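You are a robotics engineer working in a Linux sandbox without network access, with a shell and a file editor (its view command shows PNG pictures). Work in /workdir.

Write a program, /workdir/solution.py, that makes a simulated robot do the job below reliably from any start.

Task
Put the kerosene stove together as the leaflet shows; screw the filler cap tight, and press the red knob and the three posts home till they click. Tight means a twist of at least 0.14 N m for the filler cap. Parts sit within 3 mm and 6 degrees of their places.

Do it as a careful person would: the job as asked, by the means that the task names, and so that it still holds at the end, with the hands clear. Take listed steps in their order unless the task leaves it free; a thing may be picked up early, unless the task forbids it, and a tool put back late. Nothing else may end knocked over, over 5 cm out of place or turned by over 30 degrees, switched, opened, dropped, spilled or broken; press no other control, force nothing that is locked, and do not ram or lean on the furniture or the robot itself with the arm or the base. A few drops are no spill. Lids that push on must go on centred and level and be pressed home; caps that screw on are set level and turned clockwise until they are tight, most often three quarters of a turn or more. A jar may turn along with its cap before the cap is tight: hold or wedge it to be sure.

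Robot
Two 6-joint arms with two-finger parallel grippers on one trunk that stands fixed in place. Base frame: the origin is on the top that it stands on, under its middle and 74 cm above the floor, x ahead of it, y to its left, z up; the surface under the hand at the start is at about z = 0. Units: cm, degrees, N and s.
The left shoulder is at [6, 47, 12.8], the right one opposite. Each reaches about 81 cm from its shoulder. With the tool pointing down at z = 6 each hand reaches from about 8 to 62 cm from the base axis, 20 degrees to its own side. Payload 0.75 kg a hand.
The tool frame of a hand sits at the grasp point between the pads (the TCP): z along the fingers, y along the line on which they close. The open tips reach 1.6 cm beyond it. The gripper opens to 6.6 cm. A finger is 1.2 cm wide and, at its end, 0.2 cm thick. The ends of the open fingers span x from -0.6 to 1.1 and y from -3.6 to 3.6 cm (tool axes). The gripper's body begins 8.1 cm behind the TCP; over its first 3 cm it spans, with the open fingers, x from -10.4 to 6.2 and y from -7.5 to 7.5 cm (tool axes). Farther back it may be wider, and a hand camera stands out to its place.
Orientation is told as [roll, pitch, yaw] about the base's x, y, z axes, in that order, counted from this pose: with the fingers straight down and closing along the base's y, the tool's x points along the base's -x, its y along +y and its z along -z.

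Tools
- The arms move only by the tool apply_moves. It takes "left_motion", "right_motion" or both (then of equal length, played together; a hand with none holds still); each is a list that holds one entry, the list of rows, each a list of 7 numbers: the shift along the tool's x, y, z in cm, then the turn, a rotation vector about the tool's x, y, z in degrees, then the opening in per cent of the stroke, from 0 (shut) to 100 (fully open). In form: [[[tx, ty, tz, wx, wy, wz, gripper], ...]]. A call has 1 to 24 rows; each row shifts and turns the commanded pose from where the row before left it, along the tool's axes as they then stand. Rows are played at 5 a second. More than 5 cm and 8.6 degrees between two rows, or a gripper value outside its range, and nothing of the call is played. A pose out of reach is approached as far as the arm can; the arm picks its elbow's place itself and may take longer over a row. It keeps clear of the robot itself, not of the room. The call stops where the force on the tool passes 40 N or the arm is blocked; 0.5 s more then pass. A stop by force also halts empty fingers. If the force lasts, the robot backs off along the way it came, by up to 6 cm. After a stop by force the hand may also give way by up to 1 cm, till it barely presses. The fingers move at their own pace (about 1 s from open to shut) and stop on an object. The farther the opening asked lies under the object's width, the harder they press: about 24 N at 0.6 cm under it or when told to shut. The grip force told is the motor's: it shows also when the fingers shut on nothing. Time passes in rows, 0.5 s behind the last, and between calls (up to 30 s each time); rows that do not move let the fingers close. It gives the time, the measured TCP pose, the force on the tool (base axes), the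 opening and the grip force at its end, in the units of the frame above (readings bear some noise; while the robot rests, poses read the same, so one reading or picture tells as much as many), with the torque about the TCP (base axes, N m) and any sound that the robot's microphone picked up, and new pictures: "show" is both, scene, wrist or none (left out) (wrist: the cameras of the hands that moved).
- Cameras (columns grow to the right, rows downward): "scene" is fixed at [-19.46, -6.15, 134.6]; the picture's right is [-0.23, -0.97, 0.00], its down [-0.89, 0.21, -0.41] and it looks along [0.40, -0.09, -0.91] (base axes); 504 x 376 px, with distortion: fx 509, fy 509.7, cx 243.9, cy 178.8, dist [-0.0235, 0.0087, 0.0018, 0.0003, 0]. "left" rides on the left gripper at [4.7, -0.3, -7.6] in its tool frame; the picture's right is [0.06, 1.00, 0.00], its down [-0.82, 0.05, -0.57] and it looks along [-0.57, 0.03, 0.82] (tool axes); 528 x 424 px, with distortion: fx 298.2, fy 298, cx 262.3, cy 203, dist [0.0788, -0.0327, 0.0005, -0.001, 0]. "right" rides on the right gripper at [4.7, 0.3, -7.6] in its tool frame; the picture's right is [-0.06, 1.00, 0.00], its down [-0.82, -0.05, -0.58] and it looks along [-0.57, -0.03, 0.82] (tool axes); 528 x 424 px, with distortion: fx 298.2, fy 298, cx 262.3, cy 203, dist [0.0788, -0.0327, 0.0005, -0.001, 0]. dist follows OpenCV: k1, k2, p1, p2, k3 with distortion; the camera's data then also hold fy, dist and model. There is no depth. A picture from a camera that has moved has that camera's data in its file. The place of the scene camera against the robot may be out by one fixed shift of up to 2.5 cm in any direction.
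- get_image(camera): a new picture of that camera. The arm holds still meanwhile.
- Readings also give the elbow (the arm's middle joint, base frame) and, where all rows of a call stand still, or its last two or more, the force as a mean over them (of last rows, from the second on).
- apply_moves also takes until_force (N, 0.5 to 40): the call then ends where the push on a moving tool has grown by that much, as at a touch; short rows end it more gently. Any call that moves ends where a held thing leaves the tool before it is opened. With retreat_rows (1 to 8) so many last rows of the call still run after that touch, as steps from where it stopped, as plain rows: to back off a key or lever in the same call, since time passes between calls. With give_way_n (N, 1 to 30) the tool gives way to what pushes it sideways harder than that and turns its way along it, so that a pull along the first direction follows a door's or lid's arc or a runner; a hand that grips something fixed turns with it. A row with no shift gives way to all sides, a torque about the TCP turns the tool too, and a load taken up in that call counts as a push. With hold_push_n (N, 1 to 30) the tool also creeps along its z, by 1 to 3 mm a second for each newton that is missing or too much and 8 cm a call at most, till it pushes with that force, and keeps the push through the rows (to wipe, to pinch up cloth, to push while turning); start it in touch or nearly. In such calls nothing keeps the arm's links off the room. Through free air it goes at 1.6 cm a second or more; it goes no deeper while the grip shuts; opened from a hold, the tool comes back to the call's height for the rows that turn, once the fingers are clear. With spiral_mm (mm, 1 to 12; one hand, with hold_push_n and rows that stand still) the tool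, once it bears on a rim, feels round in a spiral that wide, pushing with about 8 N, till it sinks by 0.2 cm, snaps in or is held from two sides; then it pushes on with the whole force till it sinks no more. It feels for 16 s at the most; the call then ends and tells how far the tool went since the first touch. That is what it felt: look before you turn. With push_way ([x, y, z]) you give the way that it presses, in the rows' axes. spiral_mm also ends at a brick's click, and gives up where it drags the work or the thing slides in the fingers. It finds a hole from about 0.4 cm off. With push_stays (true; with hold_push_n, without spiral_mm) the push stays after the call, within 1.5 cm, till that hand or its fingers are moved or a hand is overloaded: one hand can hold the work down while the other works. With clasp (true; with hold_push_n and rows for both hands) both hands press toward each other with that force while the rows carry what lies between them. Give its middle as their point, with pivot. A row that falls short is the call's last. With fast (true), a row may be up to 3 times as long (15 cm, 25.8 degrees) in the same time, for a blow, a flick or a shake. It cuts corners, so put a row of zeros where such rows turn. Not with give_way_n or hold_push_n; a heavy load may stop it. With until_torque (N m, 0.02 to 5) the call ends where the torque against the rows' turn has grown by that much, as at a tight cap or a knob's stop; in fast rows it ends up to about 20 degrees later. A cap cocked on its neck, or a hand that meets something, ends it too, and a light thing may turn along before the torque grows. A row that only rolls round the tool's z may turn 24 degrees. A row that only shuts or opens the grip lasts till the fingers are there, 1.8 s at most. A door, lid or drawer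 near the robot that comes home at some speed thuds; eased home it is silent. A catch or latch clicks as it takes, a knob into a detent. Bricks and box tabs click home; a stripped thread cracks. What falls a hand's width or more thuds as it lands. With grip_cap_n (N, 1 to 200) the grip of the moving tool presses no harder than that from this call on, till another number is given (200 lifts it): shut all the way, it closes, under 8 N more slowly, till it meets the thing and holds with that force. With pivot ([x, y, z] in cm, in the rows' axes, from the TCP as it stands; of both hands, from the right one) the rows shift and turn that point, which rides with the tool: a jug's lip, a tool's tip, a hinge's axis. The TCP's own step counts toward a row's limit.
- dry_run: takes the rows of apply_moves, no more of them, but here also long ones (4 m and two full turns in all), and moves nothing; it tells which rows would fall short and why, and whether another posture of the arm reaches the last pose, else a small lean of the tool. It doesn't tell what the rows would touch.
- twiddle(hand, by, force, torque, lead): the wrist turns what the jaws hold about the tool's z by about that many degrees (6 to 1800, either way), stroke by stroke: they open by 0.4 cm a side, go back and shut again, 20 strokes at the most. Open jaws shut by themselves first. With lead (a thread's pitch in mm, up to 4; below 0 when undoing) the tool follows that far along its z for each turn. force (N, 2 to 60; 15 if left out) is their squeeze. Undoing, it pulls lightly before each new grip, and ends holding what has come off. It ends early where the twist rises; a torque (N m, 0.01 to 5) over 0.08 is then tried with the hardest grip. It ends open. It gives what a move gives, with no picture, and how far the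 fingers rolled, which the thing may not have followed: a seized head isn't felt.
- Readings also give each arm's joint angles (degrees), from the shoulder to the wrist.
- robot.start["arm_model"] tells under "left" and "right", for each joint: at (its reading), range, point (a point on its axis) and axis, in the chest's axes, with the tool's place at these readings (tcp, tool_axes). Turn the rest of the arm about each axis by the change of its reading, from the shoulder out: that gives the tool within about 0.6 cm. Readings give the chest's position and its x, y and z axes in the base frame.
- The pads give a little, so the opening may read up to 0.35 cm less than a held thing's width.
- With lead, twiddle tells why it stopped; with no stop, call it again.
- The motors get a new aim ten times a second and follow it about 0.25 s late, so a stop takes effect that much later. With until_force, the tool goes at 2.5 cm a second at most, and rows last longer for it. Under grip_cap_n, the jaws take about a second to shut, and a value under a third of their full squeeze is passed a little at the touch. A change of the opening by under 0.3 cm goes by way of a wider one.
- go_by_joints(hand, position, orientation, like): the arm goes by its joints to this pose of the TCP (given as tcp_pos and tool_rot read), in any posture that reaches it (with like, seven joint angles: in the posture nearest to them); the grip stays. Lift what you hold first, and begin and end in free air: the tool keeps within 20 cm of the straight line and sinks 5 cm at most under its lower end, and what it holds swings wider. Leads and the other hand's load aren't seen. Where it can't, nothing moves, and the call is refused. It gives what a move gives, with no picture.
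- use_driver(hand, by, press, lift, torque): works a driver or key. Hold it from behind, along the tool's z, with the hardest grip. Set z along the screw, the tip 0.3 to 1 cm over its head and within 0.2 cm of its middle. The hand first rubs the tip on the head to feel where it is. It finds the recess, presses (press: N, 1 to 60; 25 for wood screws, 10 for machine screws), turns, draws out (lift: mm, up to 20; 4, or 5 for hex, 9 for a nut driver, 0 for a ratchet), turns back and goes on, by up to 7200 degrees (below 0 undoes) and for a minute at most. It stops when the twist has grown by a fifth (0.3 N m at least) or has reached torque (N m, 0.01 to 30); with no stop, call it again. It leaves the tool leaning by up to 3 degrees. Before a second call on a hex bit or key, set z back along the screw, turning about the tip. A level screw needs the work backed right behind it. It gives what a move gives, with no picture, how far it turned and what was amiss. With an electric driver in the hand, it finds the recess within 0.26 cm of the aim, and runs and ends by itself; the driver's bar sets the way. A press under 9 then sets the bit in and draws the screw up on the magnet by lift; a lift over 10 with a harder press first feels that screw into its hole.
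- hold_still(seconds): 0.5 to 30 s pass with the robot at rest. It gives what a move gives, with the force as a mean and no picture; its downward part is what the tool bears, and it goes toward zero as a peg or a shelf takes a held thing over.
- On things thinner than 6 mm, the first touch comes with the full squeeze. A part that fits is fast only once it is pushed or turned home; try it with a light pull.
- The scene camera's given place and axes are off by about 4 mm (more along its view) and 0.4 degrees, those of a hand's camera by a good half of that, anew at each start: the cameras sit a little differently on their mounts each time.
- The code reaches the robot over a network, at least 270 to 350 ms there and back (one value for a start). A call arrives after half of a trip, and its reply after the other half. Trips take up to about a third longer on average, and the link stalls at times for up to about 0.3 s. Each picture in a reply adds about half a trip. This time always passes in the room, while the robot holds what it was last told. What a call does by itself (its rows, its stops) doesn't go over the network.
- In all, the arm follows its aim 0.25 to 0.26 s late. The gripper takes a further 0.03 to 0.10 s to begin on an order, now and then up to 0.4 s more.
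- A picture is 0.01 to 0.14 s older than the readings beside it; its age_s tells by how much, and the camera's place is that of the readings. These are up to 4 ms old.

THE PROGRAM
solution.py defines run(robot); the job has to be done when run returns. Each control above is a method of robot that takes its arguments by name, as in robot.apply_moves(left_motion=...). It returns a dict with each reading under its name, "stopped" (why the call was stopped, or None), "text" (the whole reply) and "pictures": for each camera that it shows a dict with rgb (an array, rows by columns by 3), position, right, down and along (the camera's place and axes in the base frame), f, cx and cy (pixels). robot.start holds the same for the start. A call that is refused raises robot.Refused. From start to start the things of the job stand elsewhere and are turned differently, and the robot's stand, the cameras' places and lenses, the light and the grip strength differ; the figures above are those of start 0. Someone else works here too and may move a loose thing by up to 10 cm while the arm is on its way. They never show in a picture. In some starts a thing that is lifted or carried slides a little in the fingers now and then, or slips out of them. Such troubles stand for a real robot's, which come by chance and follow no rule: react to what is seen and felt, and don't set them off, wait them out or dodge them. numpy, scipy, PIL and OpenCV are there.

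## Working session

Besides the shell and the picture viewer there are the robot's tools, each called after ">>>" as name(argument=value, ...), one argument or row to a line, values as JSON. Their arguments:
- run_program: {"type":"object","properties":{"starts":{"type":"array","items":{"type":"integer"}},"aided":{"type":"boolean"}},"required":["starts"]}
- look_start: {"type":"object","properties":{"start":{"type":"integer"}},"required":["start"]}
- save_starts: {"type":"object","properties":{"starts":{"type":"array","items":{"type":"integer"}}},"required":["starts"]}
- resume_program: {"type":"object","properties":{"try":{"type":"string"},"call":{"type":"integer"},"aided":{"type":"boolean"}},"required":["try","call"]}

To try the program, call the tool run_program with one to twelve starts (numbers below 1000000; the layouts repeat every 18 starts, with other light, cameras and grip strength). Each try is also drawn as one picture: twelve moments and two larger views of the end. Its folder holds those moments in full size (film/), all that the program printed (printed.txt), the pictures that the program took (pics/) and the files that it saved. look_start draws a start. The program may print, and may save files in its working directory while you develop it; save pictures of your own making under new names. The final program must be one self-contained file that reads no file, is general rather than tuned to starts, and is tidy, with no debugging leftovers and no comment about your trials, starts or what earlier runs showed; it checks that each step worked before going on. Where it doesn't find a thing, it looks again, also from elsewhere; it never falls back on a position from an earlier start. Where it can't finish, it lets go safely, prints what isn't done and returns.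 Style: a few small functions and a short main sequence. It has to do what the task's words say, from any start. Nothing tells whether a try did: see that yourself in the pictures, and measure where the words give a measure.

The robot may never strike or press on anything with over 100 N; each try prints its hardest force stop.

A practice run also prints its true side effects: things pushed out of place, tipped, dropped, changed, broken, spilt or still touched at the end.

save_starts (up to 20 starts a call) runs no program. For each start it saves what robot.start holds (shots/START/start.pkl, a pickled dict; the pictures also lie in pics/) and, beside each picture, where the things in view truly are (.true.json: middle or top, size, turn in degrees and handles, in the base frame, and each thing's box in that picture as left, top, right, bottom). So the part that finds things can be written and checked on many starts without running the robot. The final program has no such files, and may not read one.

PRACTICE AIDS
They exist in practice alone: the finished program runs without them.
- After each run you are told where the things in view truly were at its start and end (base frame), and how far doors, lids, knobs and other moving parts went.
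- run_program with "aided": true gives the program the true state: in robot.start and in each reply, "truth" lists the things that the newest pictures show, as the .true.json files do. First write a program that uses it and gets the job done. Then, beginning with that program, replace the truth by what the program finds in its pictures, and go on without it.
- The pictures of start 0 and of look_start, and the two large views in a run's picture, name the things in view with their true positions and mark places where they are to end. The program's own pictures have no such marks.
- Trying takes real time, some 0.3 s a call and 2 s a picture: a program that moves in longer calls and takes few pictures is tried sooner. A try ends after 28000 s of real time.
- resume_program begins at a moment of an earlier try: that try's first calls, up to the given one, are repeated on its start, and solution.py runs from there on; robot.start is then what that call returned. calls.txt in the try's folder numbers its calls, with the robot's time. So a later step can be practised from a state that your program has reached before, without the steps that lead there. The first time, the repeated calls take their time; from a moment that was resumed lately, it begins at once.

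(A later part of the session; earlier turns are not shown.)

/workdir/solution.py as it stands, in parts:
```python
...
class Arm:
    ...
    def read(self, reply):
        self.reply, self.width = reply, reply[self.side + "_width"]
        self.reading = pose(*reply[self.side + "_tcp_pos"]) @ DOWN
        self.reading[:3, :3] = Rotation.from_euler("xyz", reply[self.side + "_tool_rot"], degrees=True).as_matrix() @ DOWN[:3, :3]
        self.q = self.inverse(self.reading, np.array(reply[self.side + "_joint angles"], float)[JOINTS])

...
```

```bash
cd /workdir && cat src/f_plan.py src/g_find.py
```

```text
# ---------------------------------------------------------------- planning

PAD = pose(0.27, 0, 0.8)    # the middle of the pads, in the tool frame
PARKED = np.array([0, -3, 83, 0, 100, 0])


def clearance(arm, q, width, obstacles):
    """How far the arm is from the obstacles, and the gripper's body from the table."""
    tool, links = arm.tool(q), arm.links(q)
    local = apply(inv(tool), obstacles)
    local = local[norm(local, axis=1) < 26]
    gaps = [body_gap(local, width), 2.5 * finger_gap(local, width), apply(tool, [(6.4, 0, -7.2), (-10.4, 0, -8.1)])[:, 2]]
    elbow, wrist = apply(links[2], arm.points[2]), apply(links[4], arm.points[4])
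    for a, b in (((arm.points[1] + elbow) / 2, elbow), (elbow, wrist), (wrist, apply(tool, (0, 0, -13)))):
        along = np.clip((obstacles - a) @ (b - a) / norm(b - a) ** 2, 0, 1)
        gaps.append(norm(obstacles - a - np.outer(along, b - a), axis=1) - 3.5)
    return min(np.min(gap, initial=9) for gap in gaps)


def load_clearance(arm, q, obstacles):
    if not arm.load:
        return 9
    radius, top = arm.load.shape.size()
    local = apply(inv(arm.tool(q) @ arm.held), obstacles)
    return np.maximum(norm(local[:, :2], axis=1) - radius, abs(local[:, 2] - top / 2) - top / 2).min()


def strain(arm, tool, width, obstacles, headroom=4):
    """How awkward it is to work at a pose and above it: near things, stretched, folded or twisted."""
    try:
        q = arm.solve(tool)
        elbow = min(q[2], arm.solve(raised(tool, headroom), q)[2])
    except OutOfReach:
        return np.inf
    gap = clearance(arm, q, width, obstacles)
    room = norm(apply(tool, (-1, 0, -8.5))[:2] - arm.points[0, :2])
    bends = np.maximum([(60 - elbow) / 20, (q[2] - 145) / 10, (35 - q[4]) / 15, (abs(q[5]) - 130) / 25, (19 - room) / 1.5], 0)
    return np.inf if gap < 0 or elbow < 24 else 12 * np.exp(-gap / 0.9) + bends @ bends + abs(q[5]) / 200


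def gape(part):
    return min(part.width + 1.8, STROKE)


def grips(part):
    """Poses of the tool in the part's frame, with what each one's lean costs. A post's foot has to stay in sight."""
    for lean, flip in product(range(-32, 41, 8), (0, 180) if part.offset else (0,)):
        level = min(part.level, 3.1 / np.sin(np.radians(max(lean, 1)))) if part.name == "post" else part.level
        at = pose(rz=part.phase) @ pose(0, part.offset, level, rz=flip)
        yield at @ pose(ry=-lean) @ DOWN @ inv(PAD), ((lean - 8) / (20 if lean > 0 else 12)) ** 2


def righting_grips(part):
    """The same for a part that lies on its side or is upside down. The fingertips have to stay above the table."""
    radius, top = part.shape.size()
    level = max(top / 2, 1.2) if lies(part.pose) else top - 1.2
    for lean, flip in product(range(-30, 31, 10), (0, 180)):
        at = pose(z=level, ry=-tilt(part.pose) - lean)
        yield at @ DOWN @ pose(z=min(radius - 1.1, 0), rz=flip) @ inv(PAD), ((lean + 10) / 20) ** 2


def headroom(job, part):
    """The height over its seat at which a part is brought in."""
    return max(job.stove().size()[1] + 1.5 - part.seat[2, 3], part.depth + 3)


def turns(job, arm, part, place, grip, width):
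    """The poses of a part that look the same at a place, each with its cost, those first that are easy to reach and see."""
    obstacles, stove, options = job.obstacles(part), job.stove().at(job.tank.pose), []
    on_stove = norm((job.tank.pose - place)[:2, 3]) < 9
    for angle in (0,) if lies(place) else range(0, 360, part.symmetry or 15):
        T = place @ pose(rz=angle)
        tool, inward = T @ grip, (job.tank.pose - T)[:2, 3]
        hidden = part.width < 3 and stove.hides(apply(T, [(0, 0, part.depth + 0.2)]), apply(tool, arm.camera_mount[:3, 3]))[0]
        behind = max(inward @ tool[:2, 0], 0) * on_stove
        options.append((strain(arm, tool, width, obstacles, headroom(job, part) if on_stove else 4) + 3 * hidden + 0.15 * behind, T))
    return sorted(options, key=lambda option: option[0])


def grip_options(job, arm, part, goal):
    """The ways to take a part from where it is to a goal, the easiest first: cost, grip and the part's pose."""
    options = []
    for grip, cost in grips(part) if stands(part.pose) else righting_grips(part):
        takes = turns(job, arm, part, part.pose, grip, gape(part))[:4]
        if takes[0][0] < np.inf:
            put = turns(job, arm, part, goal, grip, part.width + 0.7)[0][0]
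            options += [(cost + take + put, grip, start) for take, start in takes if take + put < np.inf]
    return sorted(options, key=lambda option: option[0])


def routes(job, arm, goal):
    """Clear ways to a goal of the joints, the best first. The shoulder lifts the arm over what stands between."""
    obstacles, options = job.obstacles(), []
    way = np.linspace(0, 1, 201)[:, None]
    hump = np.clip(np.minimum(way, 1 - way) / 0.25, 0, 1)
    progress = (1 - np.cos(np.pi * np.clip(1.25 * way - 0.125, 0, 1))) / 2
    for lift in range(0, 43, 6):
        path = arm.q + (goal - arm.q) * progress - hump * (0, lift, 0, 0, 0, 0)
        rows = np.r_[0, np.cumsum(norm(np.diff(path, axis=0) / (4.5, 4.5, 6, 8, 7, 8), axis=1))]
        even = np.linspace(0, rows[-1], int(rows[-1]) + 3)[1:]
        path = np.transpose([np.interp(even, rows, angles) for angles in path.T])
        gaps = np.array([min(clearance(arm, q, arm.opening, obstacles), load_clearance(arm, q, obstacles)) for q in path])
        if gaps.min() > min(gaps[0] - 0.01, gaps[-1] - 0.01, 0.3):
            low = sum(max(20 - arm.tool(q)[2, 3], 0) for q in path) * (not arm.load)
            options.append((np.exp(-gaps).sum() + lift / 30 + low / 30, list(path)))
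    return [path for _, path in sorted(options, key=lambda option: option[0])]


def travel(job, arm, goal, beyond=()):
    """Goes to a goal of the joints, if the robot can get there and go on through the angles beyond."""
    if arm.adrift:
        arm.settle()
    for path in routes(job, arm, goal)[:3] if clearance(arm, goal, arm.opening, job.obstacles()) > 0 else ():
        if arm.allows(path + list(beyond)):
            arm.play(path)
            arm.learn_sag(goal)
            return True
    return False


def go(job, arm, goal):
    if not travel(job, arm, goal):
        raise Trouble("there is no clear way")


# ---------------------------------------------------------------- finding things

CLEAR = 0.36    # the least score of a fit that is believed
FREE = (1.5, 1.5, 1.5, 4, 4, 4)
LOOKOUTS = ([(waist, -3, 83, 0, 121, 0) for waist in (-20, 0, 20, 40, 60, 80)]
            + [(waist, 23, 52, 0, 111, 0) for waist in (75, 60, 45, 20, -10)])
STANDPOINTS = [(30, -40, -10, 0), (27, 10, -15, -15), (30, 30, 20, 15), (26, 0, 0, 10),
               (27, 80, 0, -18), (26, 60, 25, 0), (26, -30, 25, 0), (27, -75, 5, 18)]
TABLE = np.stack(np.meshgrid(np.arange(6, 62, 0.5), np.arange(-76, 36, 0.5), [0], indexing="ij"), -1)[:, :, 0]


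def camera_at(arm, target, distance, azimuth, lean, roll=0.0):
    """The tool's pose from which the camera sees a point, just beyond the fingertips. Azimuth 0 leans to the shoulder."""
    x, y = np.subtract(target[:2], arm.points[0, :2])
    T = pose(*target, rz=np.degrees(np.arctan2(y, x)) + azimuth) @ pose(ry=-lean) @ pose(rx=roll) @ DOWN
    return T @ pose(*(distance * np.array([0.42, 0, -0.91]) - (4.7, 0, -7.6)))


def adjust(arm, thing, sightings):
    """Finds the arm's errors, and the pose of a thing, that best explain the sightings. Returns what is left over."""
    scale = np.r_[[1.5] * 6, [0.3] * 3, [2.0] * 3, 3, 3, 10]
    floor = np.diag(np.square([0.03, 0.03, 0.05, 0.12, 0.12, 0.12]))
    roots = [np.linalg.cholesky(inv(inv(weight + 1e-3 * np.eye(6)) + floor)).T for _, _, weight in sightings]

    def place(x):
        return thing.pose @ pose(x[12], x[13], rz=x[14])

    def misses(y):
        x = y * scale
        seen = [root @ between(arm.hand(q, x[:12]) @ arm.camera_mount @ T, place(x)) for (q, T, _), root in zip(sightings, roots)]
        return np.r_[np.ravel(seen), y]
    found = least_squares(misses, np.r_[arm.errors, 0, 0, 0] / scale, loss="soft_l1", f_scale=2)
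    arm.errors, thing.pose = found.x[:12] * scale[:12], place(found.x * scale)
    note("adjust", arm.errors, thing.pose[:2, 3], heading(thing.pose), "rms", np.sqrt(np.mean(found.fun[:-15] ** 2)))
    return np.sqrt(np.mean(found.fun[:-15] ** 2))


def calibrate(job, arm, thing):
    """Looks at a thing from several sides to learn how far the arm truly is from its readings, and which way the thing faces."""
    shape, known, sightings, misses = job.shapes()[thing], thing.pose, [], 0
    for standpoint in STANDPOINTS:
        with suppress(Trouble):
            go(job, arm, arm.solve(camera_at(arm, apply(thing.pose, (0, 0, 5)), *standpoint)))
            view = arm.look()
            found = search([view], shape, thing.pose, 6 if len(sightings) < 2 else 3, (-6, -2, 2, 6), spread=FREE)
            found = fit([view], shape, found.pose, FREE, reaches=(10, 8, 6, 4, 3, 2, 1.5, 1, 1))
            found = max((fit([view], shape, found.pose @ turn, FREE) for turn in around(0, range(0, 360, 60))), key=score_of)
            note_view(f"cal {found.score:.2f}", view, (shape, found.pose))
            if found.score > 0.4:
                thing.pose = thing.pose if sightings else upright(found.pose, 0)
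                sightings.append((view.q, inv(view.pose) @ found.pose, found.weight))
                misses = adjust(arm, thing, sightings)
    if misses > 1.5 or len(sightings) < (6 if arm is job.right else 2):
        arm.errors, thing.pose, thing.lost = np.zeros(12), known, True
        raise Trouble(f"the {thing.name} has moved or was not seen clearly")
    if arm is job.left:
        arm.base, thing.pose = known @ inv(thing.pose), known
    arm.calibrated = True


def chart(views, shape, z=0.0):
    """How well the edges in the views bear out a shape at each spot of the table."""
    def score(tile):
        middle = tile.mean((0, 1))
        seeing = [view for view in views if view.share(tile[::9, ::9]) > 0]
        return support(seeing, shape, raised(pose(*middle), z), (tile - middle).reshape(-1, 3), pitch=1).reshape(tile.shape[:2])
    return np.block([[score(tile) for tile in np.split(strip, 8, axis=1)] for strip in np.split(TABLE, 4)])


def tint_chart(views, shape, rest, ground):
    """How far the axis of a slim shape stands out by its hue, where it rests on each spot of the ground."""
    axis = ground[:, :, None] + apply(rest, np.outer(np.linspace(0.05, 0.95, 9), (0, 0, shape.size()[1])))
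    tint, count = np.sum([(view.tints[v, u] * shown, shown) for view in views for v, u, shown in [view.lookup(view.pixels(axis))]], 0)
    return (tint / (count + 0.7)).mean(-1)


def peaks(scores, count):
    """The row and column of the best spots of a chart."""
    for _ in range(count):
        best = np.unravel_index(np.argmax(scores), scores.shape)
        scores = np.where(norm(TABLE - TABLE[best], axis=2) < 2.5, -1, scores)
        yield best


def best_spot(scores):
    return pose(*TABLE[next(peaks(scores, 1))])


def best_fit(views, shape, guesses, radius=0.5, turns=(0,), others=(), spread=AT_REST):
    """The best fit near any of the guesses, each in the three views that show most of it."""
    best, least = None, 0.085
    for guess in guesses:
        seeing = sorted(views, key=lambda view: -view.share(apply(guess, shape.surface())))[:3]
        found, up = search(seeing, shape, guess, radius, turns, others, spread), shape.footing(guess)
        merit = found.score * support(views, shape, found.pose, np.zeros((1, 3)), others)[0]
        note("   fit", found.score, round(float(merit), 3), (found.pose @ up)[:3, 3], round(heading(found.pose @ up)), lies(guess))
        if merit > least:
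            best, least = upright(found.pose @ up, (guess @ up)[2, 3]) @ inv(up), merit
    return best


def redness(views, points, percentile=50):
    """The ratio of red to green that the views show at some points."""
    colours = np.vstack([(0, 0, 0), *(view.rgb[v, u][shown] for view in views for v, u, shown in [view.lookup(view.pixels(points))])])
    return np.percentile((colours[:, 0] + 10) / (colours[:, 1] + 10), percentile)


def candidates(views, part, things, charts, rests, ground):
    """The likeliest poses on the charts of some rests, with bare wood round them, where nothing else is known to stand."""
    scores, (radius, top), wood = np.max(charts, 0), part.shape.size(), redness(views, TABLE[20:70:4, 30:170:4])
    for other, T in things:
        scores[norm((TABLE - T[:3, 3])[..., :2], axis=2) < min(other.size()[0], 9) + 0.8 * radius] = -1
    guesses = []
    for spot in peaks(scores, 3 if radius > 6 else 10):
        T = pose(*ground[spot]) @ rests[np.argmax([scores[spot] for scores in charts])]
        red = redness(views, apply(T, grid(0.9, 0.3) + (0, 0, top)), 90) > 1.3 * wood
        if redness(views, ground[spot] + rod(radius + 2, 0, 0).surface()) > 0.9 * wood and red == (part.name == "knob"):
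            guesses.append(T)
    return guesses[:5]


def find(job, views, part, shape):
    """Searches the whole table for a part that stands upright."""
    bases = [(ARM_BASE, pose(*arm.points[0])) for arm in (job.right, job.left)]
    guesses = candidates(views, part, job.things(part) + bases, [chart(views, shape)], [np.eye(4)], TABLE)
    return best_fit(views, shape, guesses, turns=range(0, part.symmetry or 1, 5), others=job.things(part))


def find_rack(job, views):
    """Searches for the pattern in which the tubes and posts stand."""
    parts = [part for part in job.waiting() if part.hole is not None]
    if not parts:
        return None
    charts, options = {name: chart(views, shape, 0.5) for name, shape in {part.name: part.shape for part in parts}.items()}, []
    for angle in range(0, 360, 3):
        steps = [np.rint(-2 * (pose(rz=angle) @ part.hole)[:2, 3]).astype(int) for part in parts]
        scores = sum(np.roll(charts[part.name], step, axis=(0, 1)) for part, step in zip(parts, steps))
        options.append((scores.max(), best_spot(scores) @ pose(rz=angle)))
    options.sort(key=lambda option: -option[0])
    return best_fit(views, job.full_rack(), [T for _, T in options[:4]])


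def look_round(job, arm, offset):
    """Pictures of the whole table, from the lookouts shifted by some joint angles."""
    views = []
    for angles in LOOKOUTS:
        if travel(job, arm, np.add(angles, offset)):
            views.append(arm.look())
            if arm.load:
                views[-1].mask_shape(arm.load.shape, arm.load_pose())
    return views


def calibrate_on_tank(job, arm, views):
    sightings = (best_fit([view], TANK, [best_spot(chart([view], TANK))], 1, range(0, 360, 5), spread=FREE)
                 for view in sorted(views, key=lambda view: -view.share(grid(12, 2) + (33, -22, 5))))
    job.tank.pose = next((T for T in sightings if T is not None), None)
    if job.tank.pose is None:
        raise Trouble("the tank was not found")
    calibrate(job, arm, job.tank)
    for view in views:
        view.pose = arm.hand(view.q) @ arm.camera_mount


def locate_all(job, views):
    """Checks each thing where it was, then searches for the others, the largest first."""
    shapes = job.shapes()
    for thing, shape in shapes.items():
        found = None if thing.pose is None else best_fit(views, shape, [thing.pose], 1.5, (-4, 0, 4))
        thing.pose, thing.lost = thing.pose if found is None else found, found is None
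    for thing, shape in sorted(shapes.items(), key=lambda item: -item[1].size()[0]):
        if thing.lost:
            found = find_rack(job, views) if thing is job.rack else find(job, views, thing, shape)
            thing.pose, thing.lost = thing.pose if found is None else found, found is None
        note("survey", thing.name, None if thing.lost else (thing.pose[:2, 3], round(heading(thing.pose))))


def survey(job):
    """Looks over the table, and again from elsewhere if a thing is missing. The first time, it calibrates the arm."""
    arm, views = job.right, []
    for offset in ((0, 0, 0, 0, 0, 0), (10, 0, 0, 0, -8, 0)):
        views += look_round(job, arm, offset)
        if not arm.calibrated:
            calibrate_on_tank(job, arm, views)
        locate_all(job, views)
        if not any(thing.lost for thing in job.shapes()):
            break
    note_views(views, *job.things())
    if not job.tank.lost:
        job.fence_in()
    return views


def fallen_candidates(job, views, part, near):
    """Where a slim part may stand or lie after a fall near a point, on the table or on the rack's board."""
    local = apply(inv(job.rack.pose), TABLE)
    ground = TABLE + ((local > CORNERS[0]) & (local < CORNERS[2]))[..., :2].all(-1, keepdims=True) * (0, 0, CORNERS[0][2])
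    rests = [np.eye(4)] + [part.shape.on_side(angle) for angle in np.arange(0, 180, min(70 / part.shape.size()[1], 15))]
    odds = (TABLE[..., 0] < job.far) * (TABLE[..., 1] > job.side) / (1 + (norm(TABLE - near, axis=2) / 60) ** 2)
    things = [thing for thing in job.things(part) if thing[1] is not job.rack.pose]
    things += [(other.shape, job.rack.pose @ other.hole) for other in job.waiting(part) if other.hole is not None]
    return candidates(views, part, things, [odds * tint_chart(views, part.shape, rest, ground) for rest in rests], rests, ground)


def examine(job, part, foot):
    """Looks at a spot from several sides. Returns how a slim part stands or lies there, if it does."""
    arm, shape, top, others, views = job.right, part.shape, part.shape.size()[1], job.things(part), []
    for azimuth, lean in ((0, 0), (-60, 20), (60, 20), (0, 25)):
        with suppress(Trouble):
            go(job, arm, arm.solve(camera_at(arm, foot[:3, 3], 24, azimuth, lean)))
            views.append(arm.look())
    guesses = [foot, foot @ shape.on_side(0), foot @ shape.on_side(180)] if views else []
    found = best_fit(views, shape, guesses, 2, np.linspace(-180, 180, 19) / top, others)
    if found is not None and (lies(found) or top < 3):
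        ends = [refit(views, shape, T, AT_REST, others, pivot=shape.footing(T)) for T in (found, found @ shape.end_for_end())]
        note("ends", [(end.score, end.points) for end in ends])
        found = max(ends, key=lambda end: (end.score - 0.3) * end.points).pose
    note_views(views, (shape, foot if found is None else found))
    return found


def seek_fallen(job, part):
    """Finds a slim part that has been handled, and so may have fallen over."""
    before, views = part.pose, survey(job)
    guesses = [] if part.lost else [part.pose]
    for guess in guesses + fallen_candidates(job, views, part, before[:3, 3]) + [before]:
        found = examine(job, part, upright(guess @ part.shape.footing(guess)))
        part.pose, part.lost = before if found is None else found, found is None
        note("examined", guess[:3, 3], lies(guess), None if part.lost else (part.pose[:3, 3], round(tilt(part.pose))))
        if not part.lost:
            return
```

```bash
cd /workdir && cat src/h_handle.py src/i_fit.py
```

```text
# ---------------------------------------------------------------- picking

def backed_off(tool, distance):
    way = np.array([0, 0, 1]) - tool[:3, 2]
    return pose(*distance * way / norm(way)) @ tool


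def sight_rack(job, view):
    """Measures the rack. Its pattern repeats, so places farther off are tried too."""
    near, far = (search([view], job.full_rack(), job.rack.pose, radius, (-4, 0, 4)) for radius in (2, 10))
    found = far if far.score > 1.15 * near.score and far.points > near.points / 2 else near
    note("rack", found.score, found.points, between(job.rack.pose, found.pose), "far", far.score)
    job.rack.lost = found.score < 0.28
    if job.rack.lost:
        raise Trouble("the rack is not where it was")
    job.rack.pose = upright(found.pose, 0)
    return found.pose


def sight_in_rack(job, view, part):
    """Measures a tube or a post in its hole. It may lean there."""
    rack = sight_rack(job, view)
    guess = rack @ part.hole @ pose(rz=heading(part.pose) - heading(rack))
    spread, others = (0.05, 0.05, 0.03, 1.5, 1.5, 0.1), [(job.full_rack(part), rack)]
    found = fit([view], part.shape, guess, spread, others)
    if found.score < 0.4:
        leaning = [guess @ pose(0, 0, 0, *angles) for angles in grid(10, 2)]
        starts = likeliest([view], part.shape, leaning, np.zeros((1, 3)), others, 0.5)[:6]
        found = max([found, *(fit([view], part.shape, start, spread, others) for start in starts)], key=score_of)
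    return found


def sight_loose(job, view, part):
    """Measures a part that stands or lies by itself. On the stove, it may also sit high or askew."""
    aloft = stands(part.pose) and part.pose[2, 3] > 1
    radius, spread = (0.7, (0.5, 0.5, 0.3, 2, 2, 3)) if aloft else (2.5, AT_REST)
    angles = (-8, -4, 0, 4, 8) if part.symmetry or lies(part.pose) else (0,)
    guess = search([view], part.shape, part.pose, radius, angles, job.things(part), spread).pose
    return refit([view], part.shape, guess, spread, job.things(part), pivot=part.shape.footing(guess))


def sight(job, arm, part):
    """Measures a part from close by."""
    view = arm.look()
    found = sight_loose(job, view, part) if part.hole is None else sight_in_rack(job, view, part)
    note("found", found.score, found.points, between(part.pose, found.pose))
    note_view(f"pre {part.name} {found.score:.2f}", view, (part.shape, found.pose), *job.things(part)[:2])
    moved, part.lost = norm((found.pose - part.pose)[:3, 3]), found.score < CLEAR
    part.pose, part.hole = (part.pose, None) if part.lost else (found.pose, part.hole)
    if part.lost or moved > 2:
        raise Trouble(f"the {part.name} is not where it was")


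def approach(job, arm, part, options):
    """Goes near a part for the first grip that leaves the robot room, passing over some after failures. Returns that grip, if any."""
    first = 2 * max(part.failures - 1, 0)
    for _, grip, start in options[first:] + options[:first]:
        with suppress(OutOfReach):
            goal, inward = arm.solve(backed_off(start @ grip, 6)), arm.points[0, :2] - start[:2, 3]
            note("grasp", part.name, "cost", _, "lean", 180 - tilt(grip), "heading", heading(start), start[:3, 3])
            if travel(job, arm, goal, beyond=arm.straight(pose(*inward / norm(inward), -0.3) @ start @ grip, 3, goal)):
                part.pose = start
                return grip
    return None


def grasp(job, arm, part, options):
    """Takes a part and lifts it. Returns whether it was in reach."""
    grip = approach(job, arm, part, options)
    if grip is None:
        return False
    sight(job, arm, part)
    tool = part.pose @ grip
    arm.line(backed_off(tool, 3), opening=gape(part), until_force=14)
    arm.learn_sag(arm.solve(backed_off(tool, 3), arm.q))
    arm.line(tool, pace=1, until_force=14)
    note("at grip", between(tool, arm.tool()))
    arm.grip(0)
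    note("closed", arm.width, arm.reply[arm.side + "_grip_force"], "off", between(tool, arm.tool()))
    if not arm.holds(part):
        arm.grip(gape(part))
        raise Trouble(f"the fingers missed the {part.name}")
    held = inv(arm.tool()) @ part.pose
    arm.load, arm.held = part, pose(y=-(held @ grip @ PAD)[1, 3]) @ held
    arm.line(raised(arm.tool(), 4), pace=1)
    return True


def measure_load(arm, view, others=()):
    """Finds from a picture how the part sits in the fingers, also after it has slid down or swung."""
    part, guess, pad = arm.load, arm.load_pose(), upright(arm.tool() @ PAD)
    view = view.unmasked() if part.slim() else view
    axis, loose = ((0, 0, 0.25), (0.1, 0.05, 1, 1, 2, 3)) if part.offset else ((0, 1, 0), (0.3, 0.05, 1, 1, 15, 1.5))
    swung = [pad @ pose(0, 0, 0, *np.multiply(axis, angle)) @ inv(pad) @ guess for angle in range(-16, 17, 2)]
    slides = np.outer(np.arange(-1, 3 if part.name == "post" else 1.3, 0.1), (0, 0, -1))
    starts = likeliest([view], part.shape, swung, slides, others, 0.25)
    kept = fit([view], part.shape, guess, (0.15, 0.05, 0.2, 1, 3, 2), others, guess, inv(guess) @ pad, (6, 4, 3, 2, 1.5, 1, 1))
    slid = max((fit([view], part.shape, guess, loose, others, start, inv(guess) @ pad) for start in starts[:8]),
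               key=lambda found: found.score - norm(between(pad, found.pose @ inv(guess) @ pad) / (15, 50, 30, 450, 400, 450)))
    found = slid if slid.score > kept.score + 0.06 else kept
    note("load", found.score, found.points, between(pad, found.pose @ inv(guess) @ pad), "kept", kept.score, "slid", slid.score)
    arm.held = inv(arm.tool()) @ found.pose


def release(arm):
    """Opens the fingers, and draws them up and back to where the camera sees the part."""
    part, tool = arm.load, arm.tool()
    part.pose, arm.load = arm.load_pose(), None
    arm.grip(part.width + 0.7)
    arm.line(raised(arm.tool(), 3.2))
    arm.line(backed_off(tool, 7), opening=STROKE)


def set_down(job, arm, place):
    """Lowers the held part till something bears it, and lets go."""
    place = turns(job, arm, arm.load, place, inv(arm.held), gape(arm.load))[0][1]
    go(job, arm, arm.solve(raised(place, 4) @ inv(arm.held)))
    arm.load.pose, arm.load.hole = place, None
    measure_load(arm, arm.look())
    arm.line(raised(place, 0.8) @ inv(arm.held))
    for height in np.arange(0.3, -1.3, -0.3):
        arm.line(raised(place, height) @ inv(arm.held))
        note("set down", height, arm.load_pose()[2, 3], arm.reply[arm.side + "_force"])
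        if arm.reply[arm.side + "_force"][2] > 5:
            break
    part = arm.load
    release(arm)
    part.pose = pose(*(part.pose - place)[:2, 3]) @ place


def free_spots(job, part, arm):
    """Places on the table with room for a part, those first that this arm and the right arm reach best."""
    spots, obstacles = TABLE[::4, ::4].reshape(-1, 3), job.obstacles(part)
    room = np.array([norm(obstacles[:, :2] - spot[:2], axis=1).min() for spot in spots]) - part.shape.size()[0]
    reach = [norm(spots[:, :2] - hand.points[0, :2], axis=1) for hand in (job.right, arm)]
    cost = np.maximum(reach[0] - 45, 0) ** 2 + np.maximum(reach[1] - 50, 0) ** 2 + 15 * np.maximum(9 - room, 0) ** 2
    return [pose(*spots[i]) for i in np.argsort(cost) if room[i] > 3 and 15 < spots[i, 0] < 52 and -60 < spots[i, 1] < 20]


def put_down(job, arm):
    """Stands what the hand holds, if anything, on a free spot."""
    for spot in free_spots(job, arm.load, arm)[:20:4] if arm.load else ():
        with suppress(Trouble):
            if arm.load:
                set_down(job, arm, spot)


def park(job, arm):
    put_down(job, arm)
    go(job, arm, PARKED)


def move(job, arm, part, places, limit=np.inf):
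    """Puts a part on the first of some places that an arm can bring it to, under a cost. Returns whether there was one."""
    for place in places:
        options = grip_options(job, arm, part, place)
        note("place", place[:3, 3], [option[0] for option in options[:1]])
        if grasp(job, arm, part, [option for option in options if option[0] < limit]):
            set_down(job, arm, place)
            return True
    return False


def pass_over(job, part):
    """The left arm stands a part where the right arm can take it."""
    go(job, job.right, PARKED)
    if not job.left.calibrated:
        calibrate(job, job.left, job.rack)
    move(job, job.left, part, free_spots(job, part, job.left)[:12:3])
    go(job, job.left, PARKED)


def stand_up(job, part):
    """Stands up a part that has fallen over, by quarter turns. A short one goes on the tank, which leaves the gripper room."""
    arm, spots = job.right, free_spots(job, part, job.right)[:24:3]
    on_tank = [job.tank.pose @ place for place in around(8.1, (270, 210, 0, 90), 5)]
    places = on_tank if part.shape.size()[1] < 6 else spots
    if not lies(part.pose):
        move(job, arm, part, [place @ part.shape.on_side(angle) for place in on_tank for angle in range(0, 360, 45)], 20)
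    if lies(part.pose) and not move(job, arm, part, places, 12):
        move(job, arm, part, [spot @ part.shape.on_side(30) for spot in spots])
        move(job, arm, part, places)
    if not stands(part.pose):
        raise Trouble(f"the {part.name} lies where the fingers cannot take it")


def fetch(job, part):
    """Gets a part into the right hand."""
    if part.hole is not None:
        part.pose = job.rack.pose @ part.hole
    if not stands(part.pose):
        stand_up(job, part)
    seat = job.tank.pose @ part.seat
    options = grip_options(job, job.right, part, seat)
    if part.hole is None and norm(part.pose[:2, 3] - job.right.points[0, :2]) > 58 and not (options and options[0][0] < 7):
        pass_over(job, part)
        options = grip_options(job, job.right, part, seat)
    if not grasp(job, job.right, part, options):
        raise Trouble(f"the {part.name} is out of reach")


# ---------------------------------------------------------------- fitting

TIGHT = 0.14    # N m
PITCH = 0.18    # of the cap's thread
ATTEMPTS = 14   # for each part
AIMS = [(-0.04, 0), (-0.09, -0.04), (-0.04, 0.05), (0.03, -0.04), (-0.16, -0.08), (0.05, 0.08)]    # one for each attempt


def find_stove(job, view, part, at):
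    """The pose of the stove as a picture shows it beside a part that stands or hangs at a pose."""
    stove, others, spread = job.stove(part), [(part.shape, at)], (0.2, 0.2, 0.08, 0.15, 0.15, 0.7)
    found = fit([view], stove, job.tank.pose, spread, others)
    if found.points < 80:
        return job.tank.pose
    for angles in ((0,), (-6, -3, 3, 6)):
        moved = search([view], stove, job.tank.pose, 2, angles, others, spread)
        found = moved if moved.score > 1.15 * found.score else found
        if found.score > 0.4:
            break
    note("stove", found.score, found.points, between(job.tank.pose, found.pose))
    note_view(f"{part.name} {found.score:.2f} {found.points}", view, (part.shape, at), (stove, found.pose))
    job.tank.lost = found.score < 0.3
    if job.tank.lost:
        raise Trouble("the stove is not where it was")
    job.tank.pose = upright(found.pose, 0)
    return found.pose


def trim(arm, seat):
    """Brings the held part over its seat by the wrist alone, whose joints have the least friction."""
    def miss(q):
        now = arm.tool(q) @ arm.held
        return np.r_[(seat - now)[:2, 3], 0.05 * between(now, seat)[5]]
    for _ in range(6):
        note("trim", miss(arm.q), "tilt", between(seat, arm.load_pose())[3:5], "z", (arm.load_pose() - seat)[2, 3])
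        if norm(miss(arm.q)) < 0.06:
            break
        slopes = np.transpose([miss(arm.q) - miss(arm.q + step) for step in np.eye(6)[3:]])
        step = np.linalg.solve(slopes.T @ slopes + 1e-4 * np.eye(3), slopes.T @ miss(arm.q))
        arm.play([arm.q + np.r_[0, 0, 0, np.clip(0.8 * step, -2, 2)]])


def bring_over(job, arm):
    """Carries the held part over the stove, and turns its seat to suit. The plate would hide the tubes, so it stops short first."""
    part = arm.load
    for cost, seat in turns(job, arm, part, job.tank.pose @ part.seat, inv(arm.held), part.width + 0.7)[:6]:
        part.seat, above = inv(job.tank.pose) @ seat, pose(z=headroom(job, part))
        with suppress(OutOfReach):
            if part.name == "plate" and travel(job, arm, arm.solve(raised(above @ seat, 4) @ inv(arm.held) @ pose(9))):
                find_stove(job, arm.look(), part, arm.load_pose())
            if cost < np.inf and travel(job, arm, arm.solve(above @ job.tank.pose @ part.seat @ inv(arm.held))):
                return
    raise Trouble(f"the {part.name} cannot be brought to its seat")


def hover(job, arm):
    """Brings the held part, level, to just above its seat. Returns the seat."""
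    part = arm.load
    bring_over(job, arm)
    part.shift, part.hole = (part.bearer or part).shift, None
    part.pose = job.tank.pose @ part.rest()
    for gap in (2.0, 0.45, 0.45, 0.45):
        view = arm.look()
        measure_load(arm, view, [(job.stove(), job.tank.pose)])
        seat = upright(find_stove(job, view, part, arm.load_pose()) @ part.rest())
        miss = between(raised(seat, part.depth + 0.45), arm.load_pose())
        if (abs(miss) < (0.35, 0.35, 0.35, 1.2, 1.2, 2)).all():
            break
        goal = raised(seat, part.depth + gap) @ inv(arm.held)
        arm.line(goal)
        arm.learn_sag(arm.solve(goal, arm.q))
    return seat


def lower(arm, seat, height, push=0.0):
    """Takes the held part straight down to a height over its seat. Returns the height at which it is held up, if it is."""
    arm.line(pose(*(raised(seat, height) - arm.load_pose())[:3, 3]) @ arm.tool(), pace=0.4, push=push)
    note("lower", height, push, "rel", between(seat, arm.load_pose()), "F", arm.reply["right_force"], "w", arm.width)
    reached = (arm.load_pose() - seat)[2, 3]
    return reached if arm.reply[arm.side + "_force"][2] > 4.5 or reached > height + 0.35 else -np.inf


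def press_home(arm, seat):
    lower(arm, seat, 0, push=4)
    for force in range(8, 21, 3):
        if "snap" not in arm.heard:
            arm.press(force)
    if "snap" not in arm.heard:
        raise Trouble(f"the {arm.load.name} has not clicked")


def lay_loosely(arm, aim, axis):
    """Centres a part on the tank's axis without bearing down on it, which would shift those below."""
    trim(arm, aim)
    if lower(arm, aim, 0.15) > 0.33:
        raise Trouble(f"the {arm.load.name} has not gone home")
    trim(arm, axis)


def put_on(job, arm):
    """Seats the held part and lets go of it. Each new attempt aims a little differently."""
    part = arm.load
    seat = hover(job, arm)
    aim, arm.heard = seat @ pose(*AIMS[part.failures % len(AIMS)]), ""
    trim(arm, aim)
    if part.depth > 0.8 and lower(arm, aim, part.depth - 0.55) > part.depth - 0.35:
        raise Trouble(f"the {part.name} has caught on a rim")
    if part.clicks:
        press_home(arm, seat)
    elif part.bearer:
        lay_loosely(arm, aim, seat @ inv(part.rest()) @ part.seat)
    else:
        if part.depth > 0.8:
            lower(arm, seat, 0.3)
            trim(arm, seat)
        if lower(arm, seat, -0.1, push=1) > 0.33:
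            raise Trouble(f"the {part.name} has not gone home")
    part.placed = True
    release(arm)


def measure_shift(job, view, part, stove):
    """Measures how far a loose part lies from the tank's axis. Returns the pose of the tank itself."""
    loose = [other for other in job.parts if other.placed and other.bearer]
    covers = [(other.shape, stove @ other.rest()) for other in loose]
    tank = fit([view], job.stove(*loose), stove, (0.3, 0.3, 0.2, 0.5, 0.5, 2), covers).pose
    found = fit([view], part.shape, stove @ part.rest(), (0.15, 0.15, 0.05, 0.2, 0.2, 0.5), [(job.stove(part), tank)])
    note("   burner", part.name, found.score, found.points, between(tank @ pose(z=part.seat[2, 3]), found.pose)[:5])
    job.tank.pose, part.shift = upright(tank, 0), (inv(tank) @ found.pose)[:2, 3]
    note("   tank", tank[:3, 3], heading(tank), tilt(tank))
    return tank


def is_seated(job, view, part):
    """Measures a part that should stand in its seat."""
    stove = find_stove(job, view, part, job.tank.pose @ part.seat)
    if part.bearer:
        stove = measure_shift(job, view, part, stove)
    seat = stove @ part.seat
    found = fit([view], part.shape, seat, (0.15, 0.15, 0.3, 2, 2, 2), [(job.stove(part), stove)], reaches=(8, 6, 4, 3, 2, 1, 1))
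    miss = between(seat, found.pose)
    note("check", found.score, found.points, miss)
    note_view(f"check {found.score:.2f}", view, (part.shape, found.pose), (job.stove(part), stove))
    part.pose, part.lost = found.pose, found.score < 0.3
    return not part.lost and norm(miss[:2]) < 0.25 and miss[2] < 0.35 and norm(miss[3:5]) < 3


def check(job, arm, part):
    """Looks whether a part stands in its seat, from other sides too if it doesn't seem to."""
    point, distance = (pose(z=9), 26) if part.bearer else (raised(part.seat, part.level), 18)
    for azimuth in (0, -45, 45):
        if azimuth or part.bearer:
            with suppress(Trouble):
                go(job, arm, arm.solve(camera_at(arm, (job.tank.pose @ point)[:3, 3], distance, azimuth, 10)))
        if is_seated(job, arm.look(), part):
            note_truth(arm, part)
            return
    note_truth(arm, part)
    part.placed = False
    raise Trouble(f"the {part.name} does not sit in its place")


def cap_grip(arm, cap, wrist, height=0.0):
    """The joint angles at which the fingers are round the cap, with the wrist turned about so far."""
    middle = apply(cap.pose, (0, 0, cap.level + height))
    x, y = middle[:2] - arm.points[0, :2]
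    return arm.solve(pose(*middle, rz=np.degrees(np.arctan2(y, x)) - wrist) @ DOWN @ inv(PAD))


def sweep(arm, cap, start, end, height=0.0, push=0.0):
    """Turns the fingers about the cap's axis. Returns the torque against a clockwise turn at the end."""
    wrists = np.linspace(start, end, abs(end - start) // 8 + 2)[1:]
    arm.play([cap_grip(arm, cap, wrist, height) for wrist in wrists], rest=2, push=push)
    note("twist", end, arm.reply["right_moment"][2], arm.reply["right_force"], arm.width, (arm.tool() - arm.tool(cap_grip(arm, cap, end, height)))[:3, 3])
    return arm.reply[arm.side + "_moment"][2]


def centre_on(arm, cap):
    """Measures the cap between the open fingers, and brings them to its middle."""
    found = search([arm.look()], cap.shape, cap.pose, 0.6, spread=(0.3, 0.3, 0.15, 0.3, 0.3, 1))
    note("centre", found.score, found.points, (found.pose - cap.pose)[:3, 3], found.pose[2, 3])
    if found.score < 0.3:
        raise Trouble("the cap is not between the fingers")
    cap.pose = upright(found.pose)
    for _ in range(3):
        miss = between(arm.tool(cap_grip(arm, cap, -140)), arm.tool())
        note("miss", miss)
        if norm(miss[:2]) > 0.12:
            arm.play([cap_grip(arm, cap, -140)])


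def stroke(arm, cap, friction):
    """Grips the cap and turns it, step by step. Returns whether it has stood fast while the fingers slid round it."""
    centre_on(arm, cap)
    arm.grip(0)
    fast = []
    for wrist in range(-102, 165, 38):
        fast.append(sweep(arm, cap, wrist - 38, wrist, push=3) > friction + TIGHT)
        if not any(fast):
            cap.turned += 38
            cap.pose = raised(cap.pose, -PITCH * 38 / 360)
        if sum(fast[-3:]) == 2:
            break
    stands = sum(fast[-3:]) == 2
    if stands and cap.turned < 200:
        sweep(arm, cap, wrist, -165)
        arm.grip(cap.width + 1.4)
        cap.turned, cap.placed = 0, False
        raise Trouble("the cap has jammed")
    arm.grip(cap.width + 1.4)
    if not stands:
        sweep(arm, cap, wrist, -140, 0.1)
    return stands


def screw_tight(job, arm, cap):
    go(job, arm, cap_grip(arm, cap, -165, 3))
    friction = np.mean([sweep(arm, cap, wrist, wrist + 8, 3) for wrist in (-164, -156, -148)])
    arm.line(arm.tool(cap_grip(arm, cap, -140)), pace=0.8, opening=cap.width + 1.4)
    tight = any(stroke(arm, cap, friction) for _ in range(8))
    arm.line(raised(arm.tool(), 6), opening=STROKE)
    if not tight:
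        raise Trouble("the cap has not come tight")
    cap.seat[2, 3] = 5.3
    check(job, arm, cap)


# ---------------------------------------------------------------- the job

def draw_back(arm):
    """Lifts a hand out of whatever it was doing. It keeps its load, and lets go of anything else."""
    with suppress(Trouble):
        if not arm.load:
            arm.grip(arm.width + 0.7)
    with suppress(Trouble):
        if arm.tool()[2, 3] < 22:
            arm.line(raised(arm.tool(), 4), pace=1)
        if not arm.load:
            arm.grip(STROKE)


def locate(job, part):
    """Looks over the table if the stove or the part has to be looked for."""
    needed = [thing for thing in job.shapes() if thing in (job.tank, part if part.hole is None else job.rack)]
    if part in needed and part.lost and part.slim() and part.pose is not None and job.rack.pose is not None:
        seek_fallen(job, part)
    elif any(thing.lost for thing in needed):
        survey(job)
    for thing in needed:
        if thing.pose is None:
            raise Trouble(f"the {thing.name} was not found")


def recover(job, part):
    """Gets the hands clear after a step has not worked. Now and then it puts the part down, for a new grip."""
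    draw_back(job.right)
    if job.left.load or abs(job.left.q - PARKED).max() > 5:
        draw_back(job.left)
        park(job, job.left)
    if part.failures in (7, 11):
        put_down(job, job.right)


def assemble(job, part):
    """Fits one part and checks it. It tries again where a step has not worked."""
    arm = job.right
    while True:
        try:
            locate(job, part)
            if not part.placed:
                if not arm.load:
                    fetch(job, part)
                put_on(job, arm)
            check(job, arm, part)
            if part.name == "cap":
                screw_tight(job, arm, part)
            return
        except Trouble as trouble:
            note("TROUBLE", trouble)
            part.failures += 1
            if part.failures == ATTEMPTS:
                raise
            recover(job, part)


def run(robot):
    job = Job(robot)
    to_do = list(job.parts)
    try:
        park(job, job.left)
        while to_do:
            note_checkpoint(job, to_do[0].name)
            assemble(job, to_do[0])
            to_do.pop(0)
    except (Trouble, robot.Refused) as trouble:
        print(f"Stopped: {trouble}. Not fitted: {', '.join(part.name for part in to_do)}.")
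    for arm in (job.left, job.right):
        with suppress(Trouble, robot.Refused):
            draw_back(arm)
            park(job, arm)
```

```bash
cd /workdir && python3 build.py dev/x10.py && python3 -c "import ast;ast.parse(open('solution.py').read())" && cat src/z_notes.py && cat build.py
```

```text
# ---- development only
import os, pickle, time, traceback
np.set_printoptions(precision=2, suppress=True, linewidth=220)
_LOG = []; _STATE = dict(n=0, clock=0.0, file=None, calls=0)
def note(*words):
    if _STATE['file'] is None: _STATE['file'] = open('log.txt', 'w')
    print(f"[{_STATE['calls']} {_STATE['clock']:.0f}]", *[round(float(w), 2) if isinstance(w, (float, np.floating)) else w for w in words], file=_STATE['file'], flush=True)
def overlay(view, items, scale=2, others=()):
    im = (255 * (view.rgb[..., ::-1] / 255.) ** .7)
    im = cv2.resize((im * np.where(view.free, 1, .75)[..., None]).astype(np.uint8), None, fx=scale, fy=scale, interpolation=cv2.INTER_CUBIC)
    for k, (shape, T) in enumerate(items):
        uv = view.pixels(view.outline(shape, T, [*others, *[i for j, i in enumerate(items) if j != k]])[0]); uv = uv[view.lookup(uv)[2]]
        for u, v in uv: cv2.circle(im, (int(((u + .5) * scale - .5) * 16), int(((v + .5) * scale - .5) * 16)), 13, [(0, 0, 255), (255, 0, 255), (255, 255, 0), (0, 255, 255)][k % 4], -1, cv2.LINE_AA, 4)
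    return np.ascontiguousarray(im[::-1, ::-1]) if view.rgb.shape[1] == 528 else im
def note_view(name, view, *items, others=()):
    os.makedirs('ov', exist_ok=True); _STATE['n'] += 1
    im = overlay(view, items, others=others); cv2.putText(im, f"{_STATE['n']} {name}", (5, 25), 0, .9, (0, 255, 255), 2)
    cv2.imwrite(f"ov/{_STATE['n']:03d}.jpg", im, [cv2.IMWRITE_JPEG_QUALITY, 88]); note('view', _STATE['n'], name)
    _LOG.append(dict(view=name, n=_STATE['n'], call=_STATE['calls'], pose=view.pose, free=np.packbits(view.free), items=[T for _, T in items]))
def note_data(name, **data): _LOG.append(dict(data=name, call=_STATE['calls'], **data))
class Spy:
    def __init__(s, robot): s.robot, s.start, s.Refused = robot, robot.start, robot.Refused; _LOG.append(dict(start=robot.start))
    def __getattr__(s, name):
        def call(**kw):
            r = getattr(s.robot, name)(**kw); _STATE['calls'] += 1; _STATE['clock'] = r.get('clock', _STATE['clock'])
            _LOG.append(dict(call=_STATE['calls'], name=name, kw=kw, r={k: ({c: {a: b for a, b in p.items() if a != 'rgb'} for c, p in v.items()} if k == 'pictures' else v) for k, v in r.items()}))
            extra = [l for l in r['text'].split('\n') if l and not l.startswith(('clock', 'left_', 'right_', 'chest', 'right joints', 'left joints'))]
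            if extra and name != 'get_image' and r['text'] != 'every row is in reach': note('  >>', name, ' | '.join(extra)[:600])
            return r
        return call
def note_run(main, robot):
    t, c = time.time(), time.process_time()
    try: main(Spy(robot))
    except Exception: note(traceback.format_exc()); print(traceback.format_exc()[-600:])
    finally:
        note('real', time.time() - t, 'cpu', time.process_time() - c); pickle.dump(_LOG, open('log.pkl', 'wb'))
def note_play(arm, rows, path):
    if len(path): note("   play", len(rows), "miss", arm.q - path[-1], "cm", (arm.forward(arm.q) - arm.forward(path[-1]))[:3, 3], "w", arm.width, "F", arm.reply[arm.side + "_force"])
def note_views(views, *items):
    for v in views: note_view('survey', v, *items)
def note_checkpoint(job, name):
    os.makedirs('cp', exist_ok=True)
    def arm(a): return dict(vars(a), robot=None, reply={k: v for k, v in a.reply.items() if k != 'pictures'}, load=None if a.load is None else job.parts.index(a.load))
    state = {k: ([dict(vars(p), shape=None, bearer=None) for p in v] if k == 'parts' else dict(vars(v), shape=None) if isinstance(v, Part) else arm(v) if isinstance(v, Arm) else v) for k, v in vars(job).items()}
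    pickle.dump(state, open(f"cp/{_STATE['calls']}.pkl", 'wb')); note('CHECKPOINT', _STATE['calls'], name)
def restore(robot, path):
    state = pickle.load(open(path, 'rb')); job = Job.__new__(Job); vars(job).update(state)
    job.tank, job.rack = Part('tank', TANK, symmetry=360), Part('rack', RACK); job.parts = all_parts(job.tank)
    for side in ('right', 'left'):
        a = Arm.__new__(Arm); vars(a).update(state[side]); a.robot = robot; a.base = getattr(a, 'base', np.eye(4)); setattr(job, side, a)
        if a.load is not None: a.load = job.parts[a.load]
    for p, d in zip([job.tank, job.rack, *job.parts], [state['tank'], state['rack'], *state['parts']]):
        p.pose, p.hole, p.placed, p.seat, p.lost, p.turned = d['pose'], d['hole'], d.get('placed', d.get('fitted')), d['seat'], d.get('lost', d['pose'] is None), d.get('turned', 0); p.shift = d.get('shift', (0, 0))
    if 'far' not in state: job.far = job.side = 0
    return job
def note_truth(arm, part, look=False):
    if 'truth' not in arm.robot.start: return
    if look: arm.look()
    T = arm.reply.get('truth') or []
    note('truth', [(t['name'], *t['centre'][:2], t['foot_top_z'][0], t['tilt'], t['yaw']) for t in T if 'tank' in t['name'] or (part.name in t['name'] and (part.pose is None or norm(np.subtract(t['centre'][:2], part.pose[:2, 3])) < 3))])
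import sys,glob,re
# build.py [extra files] -> solution.py with notes;  build.py final -> clean solution.py; always writes dev/lib.py
core=''.join(open(f).read() for f in sorted(glob.glob('/workdir/src/[a-y]_*.py')))
notes=open('/workdir/src/z_notes.py').read()
open('/workdir/dev/lib.py','w').write(core+notes)
if sys.argv[1:]==['final']:
    text=''.join(l for l in core.splitlines(True) if not re.match(r'\s*note(_\w+)?\(',l)).rstrip()+'\n'
    open('/workdir/solution.py','w').write(text)
elif sys.argv[1:]!=['lib']:
    text=core+notes+''.join(open(f).read() for f in sys.argv[1:])+'\n_main = run\ndef run(robot): note_run(_main, robot)\n'
    open('/workdir/solution.py','w').write(text)
```

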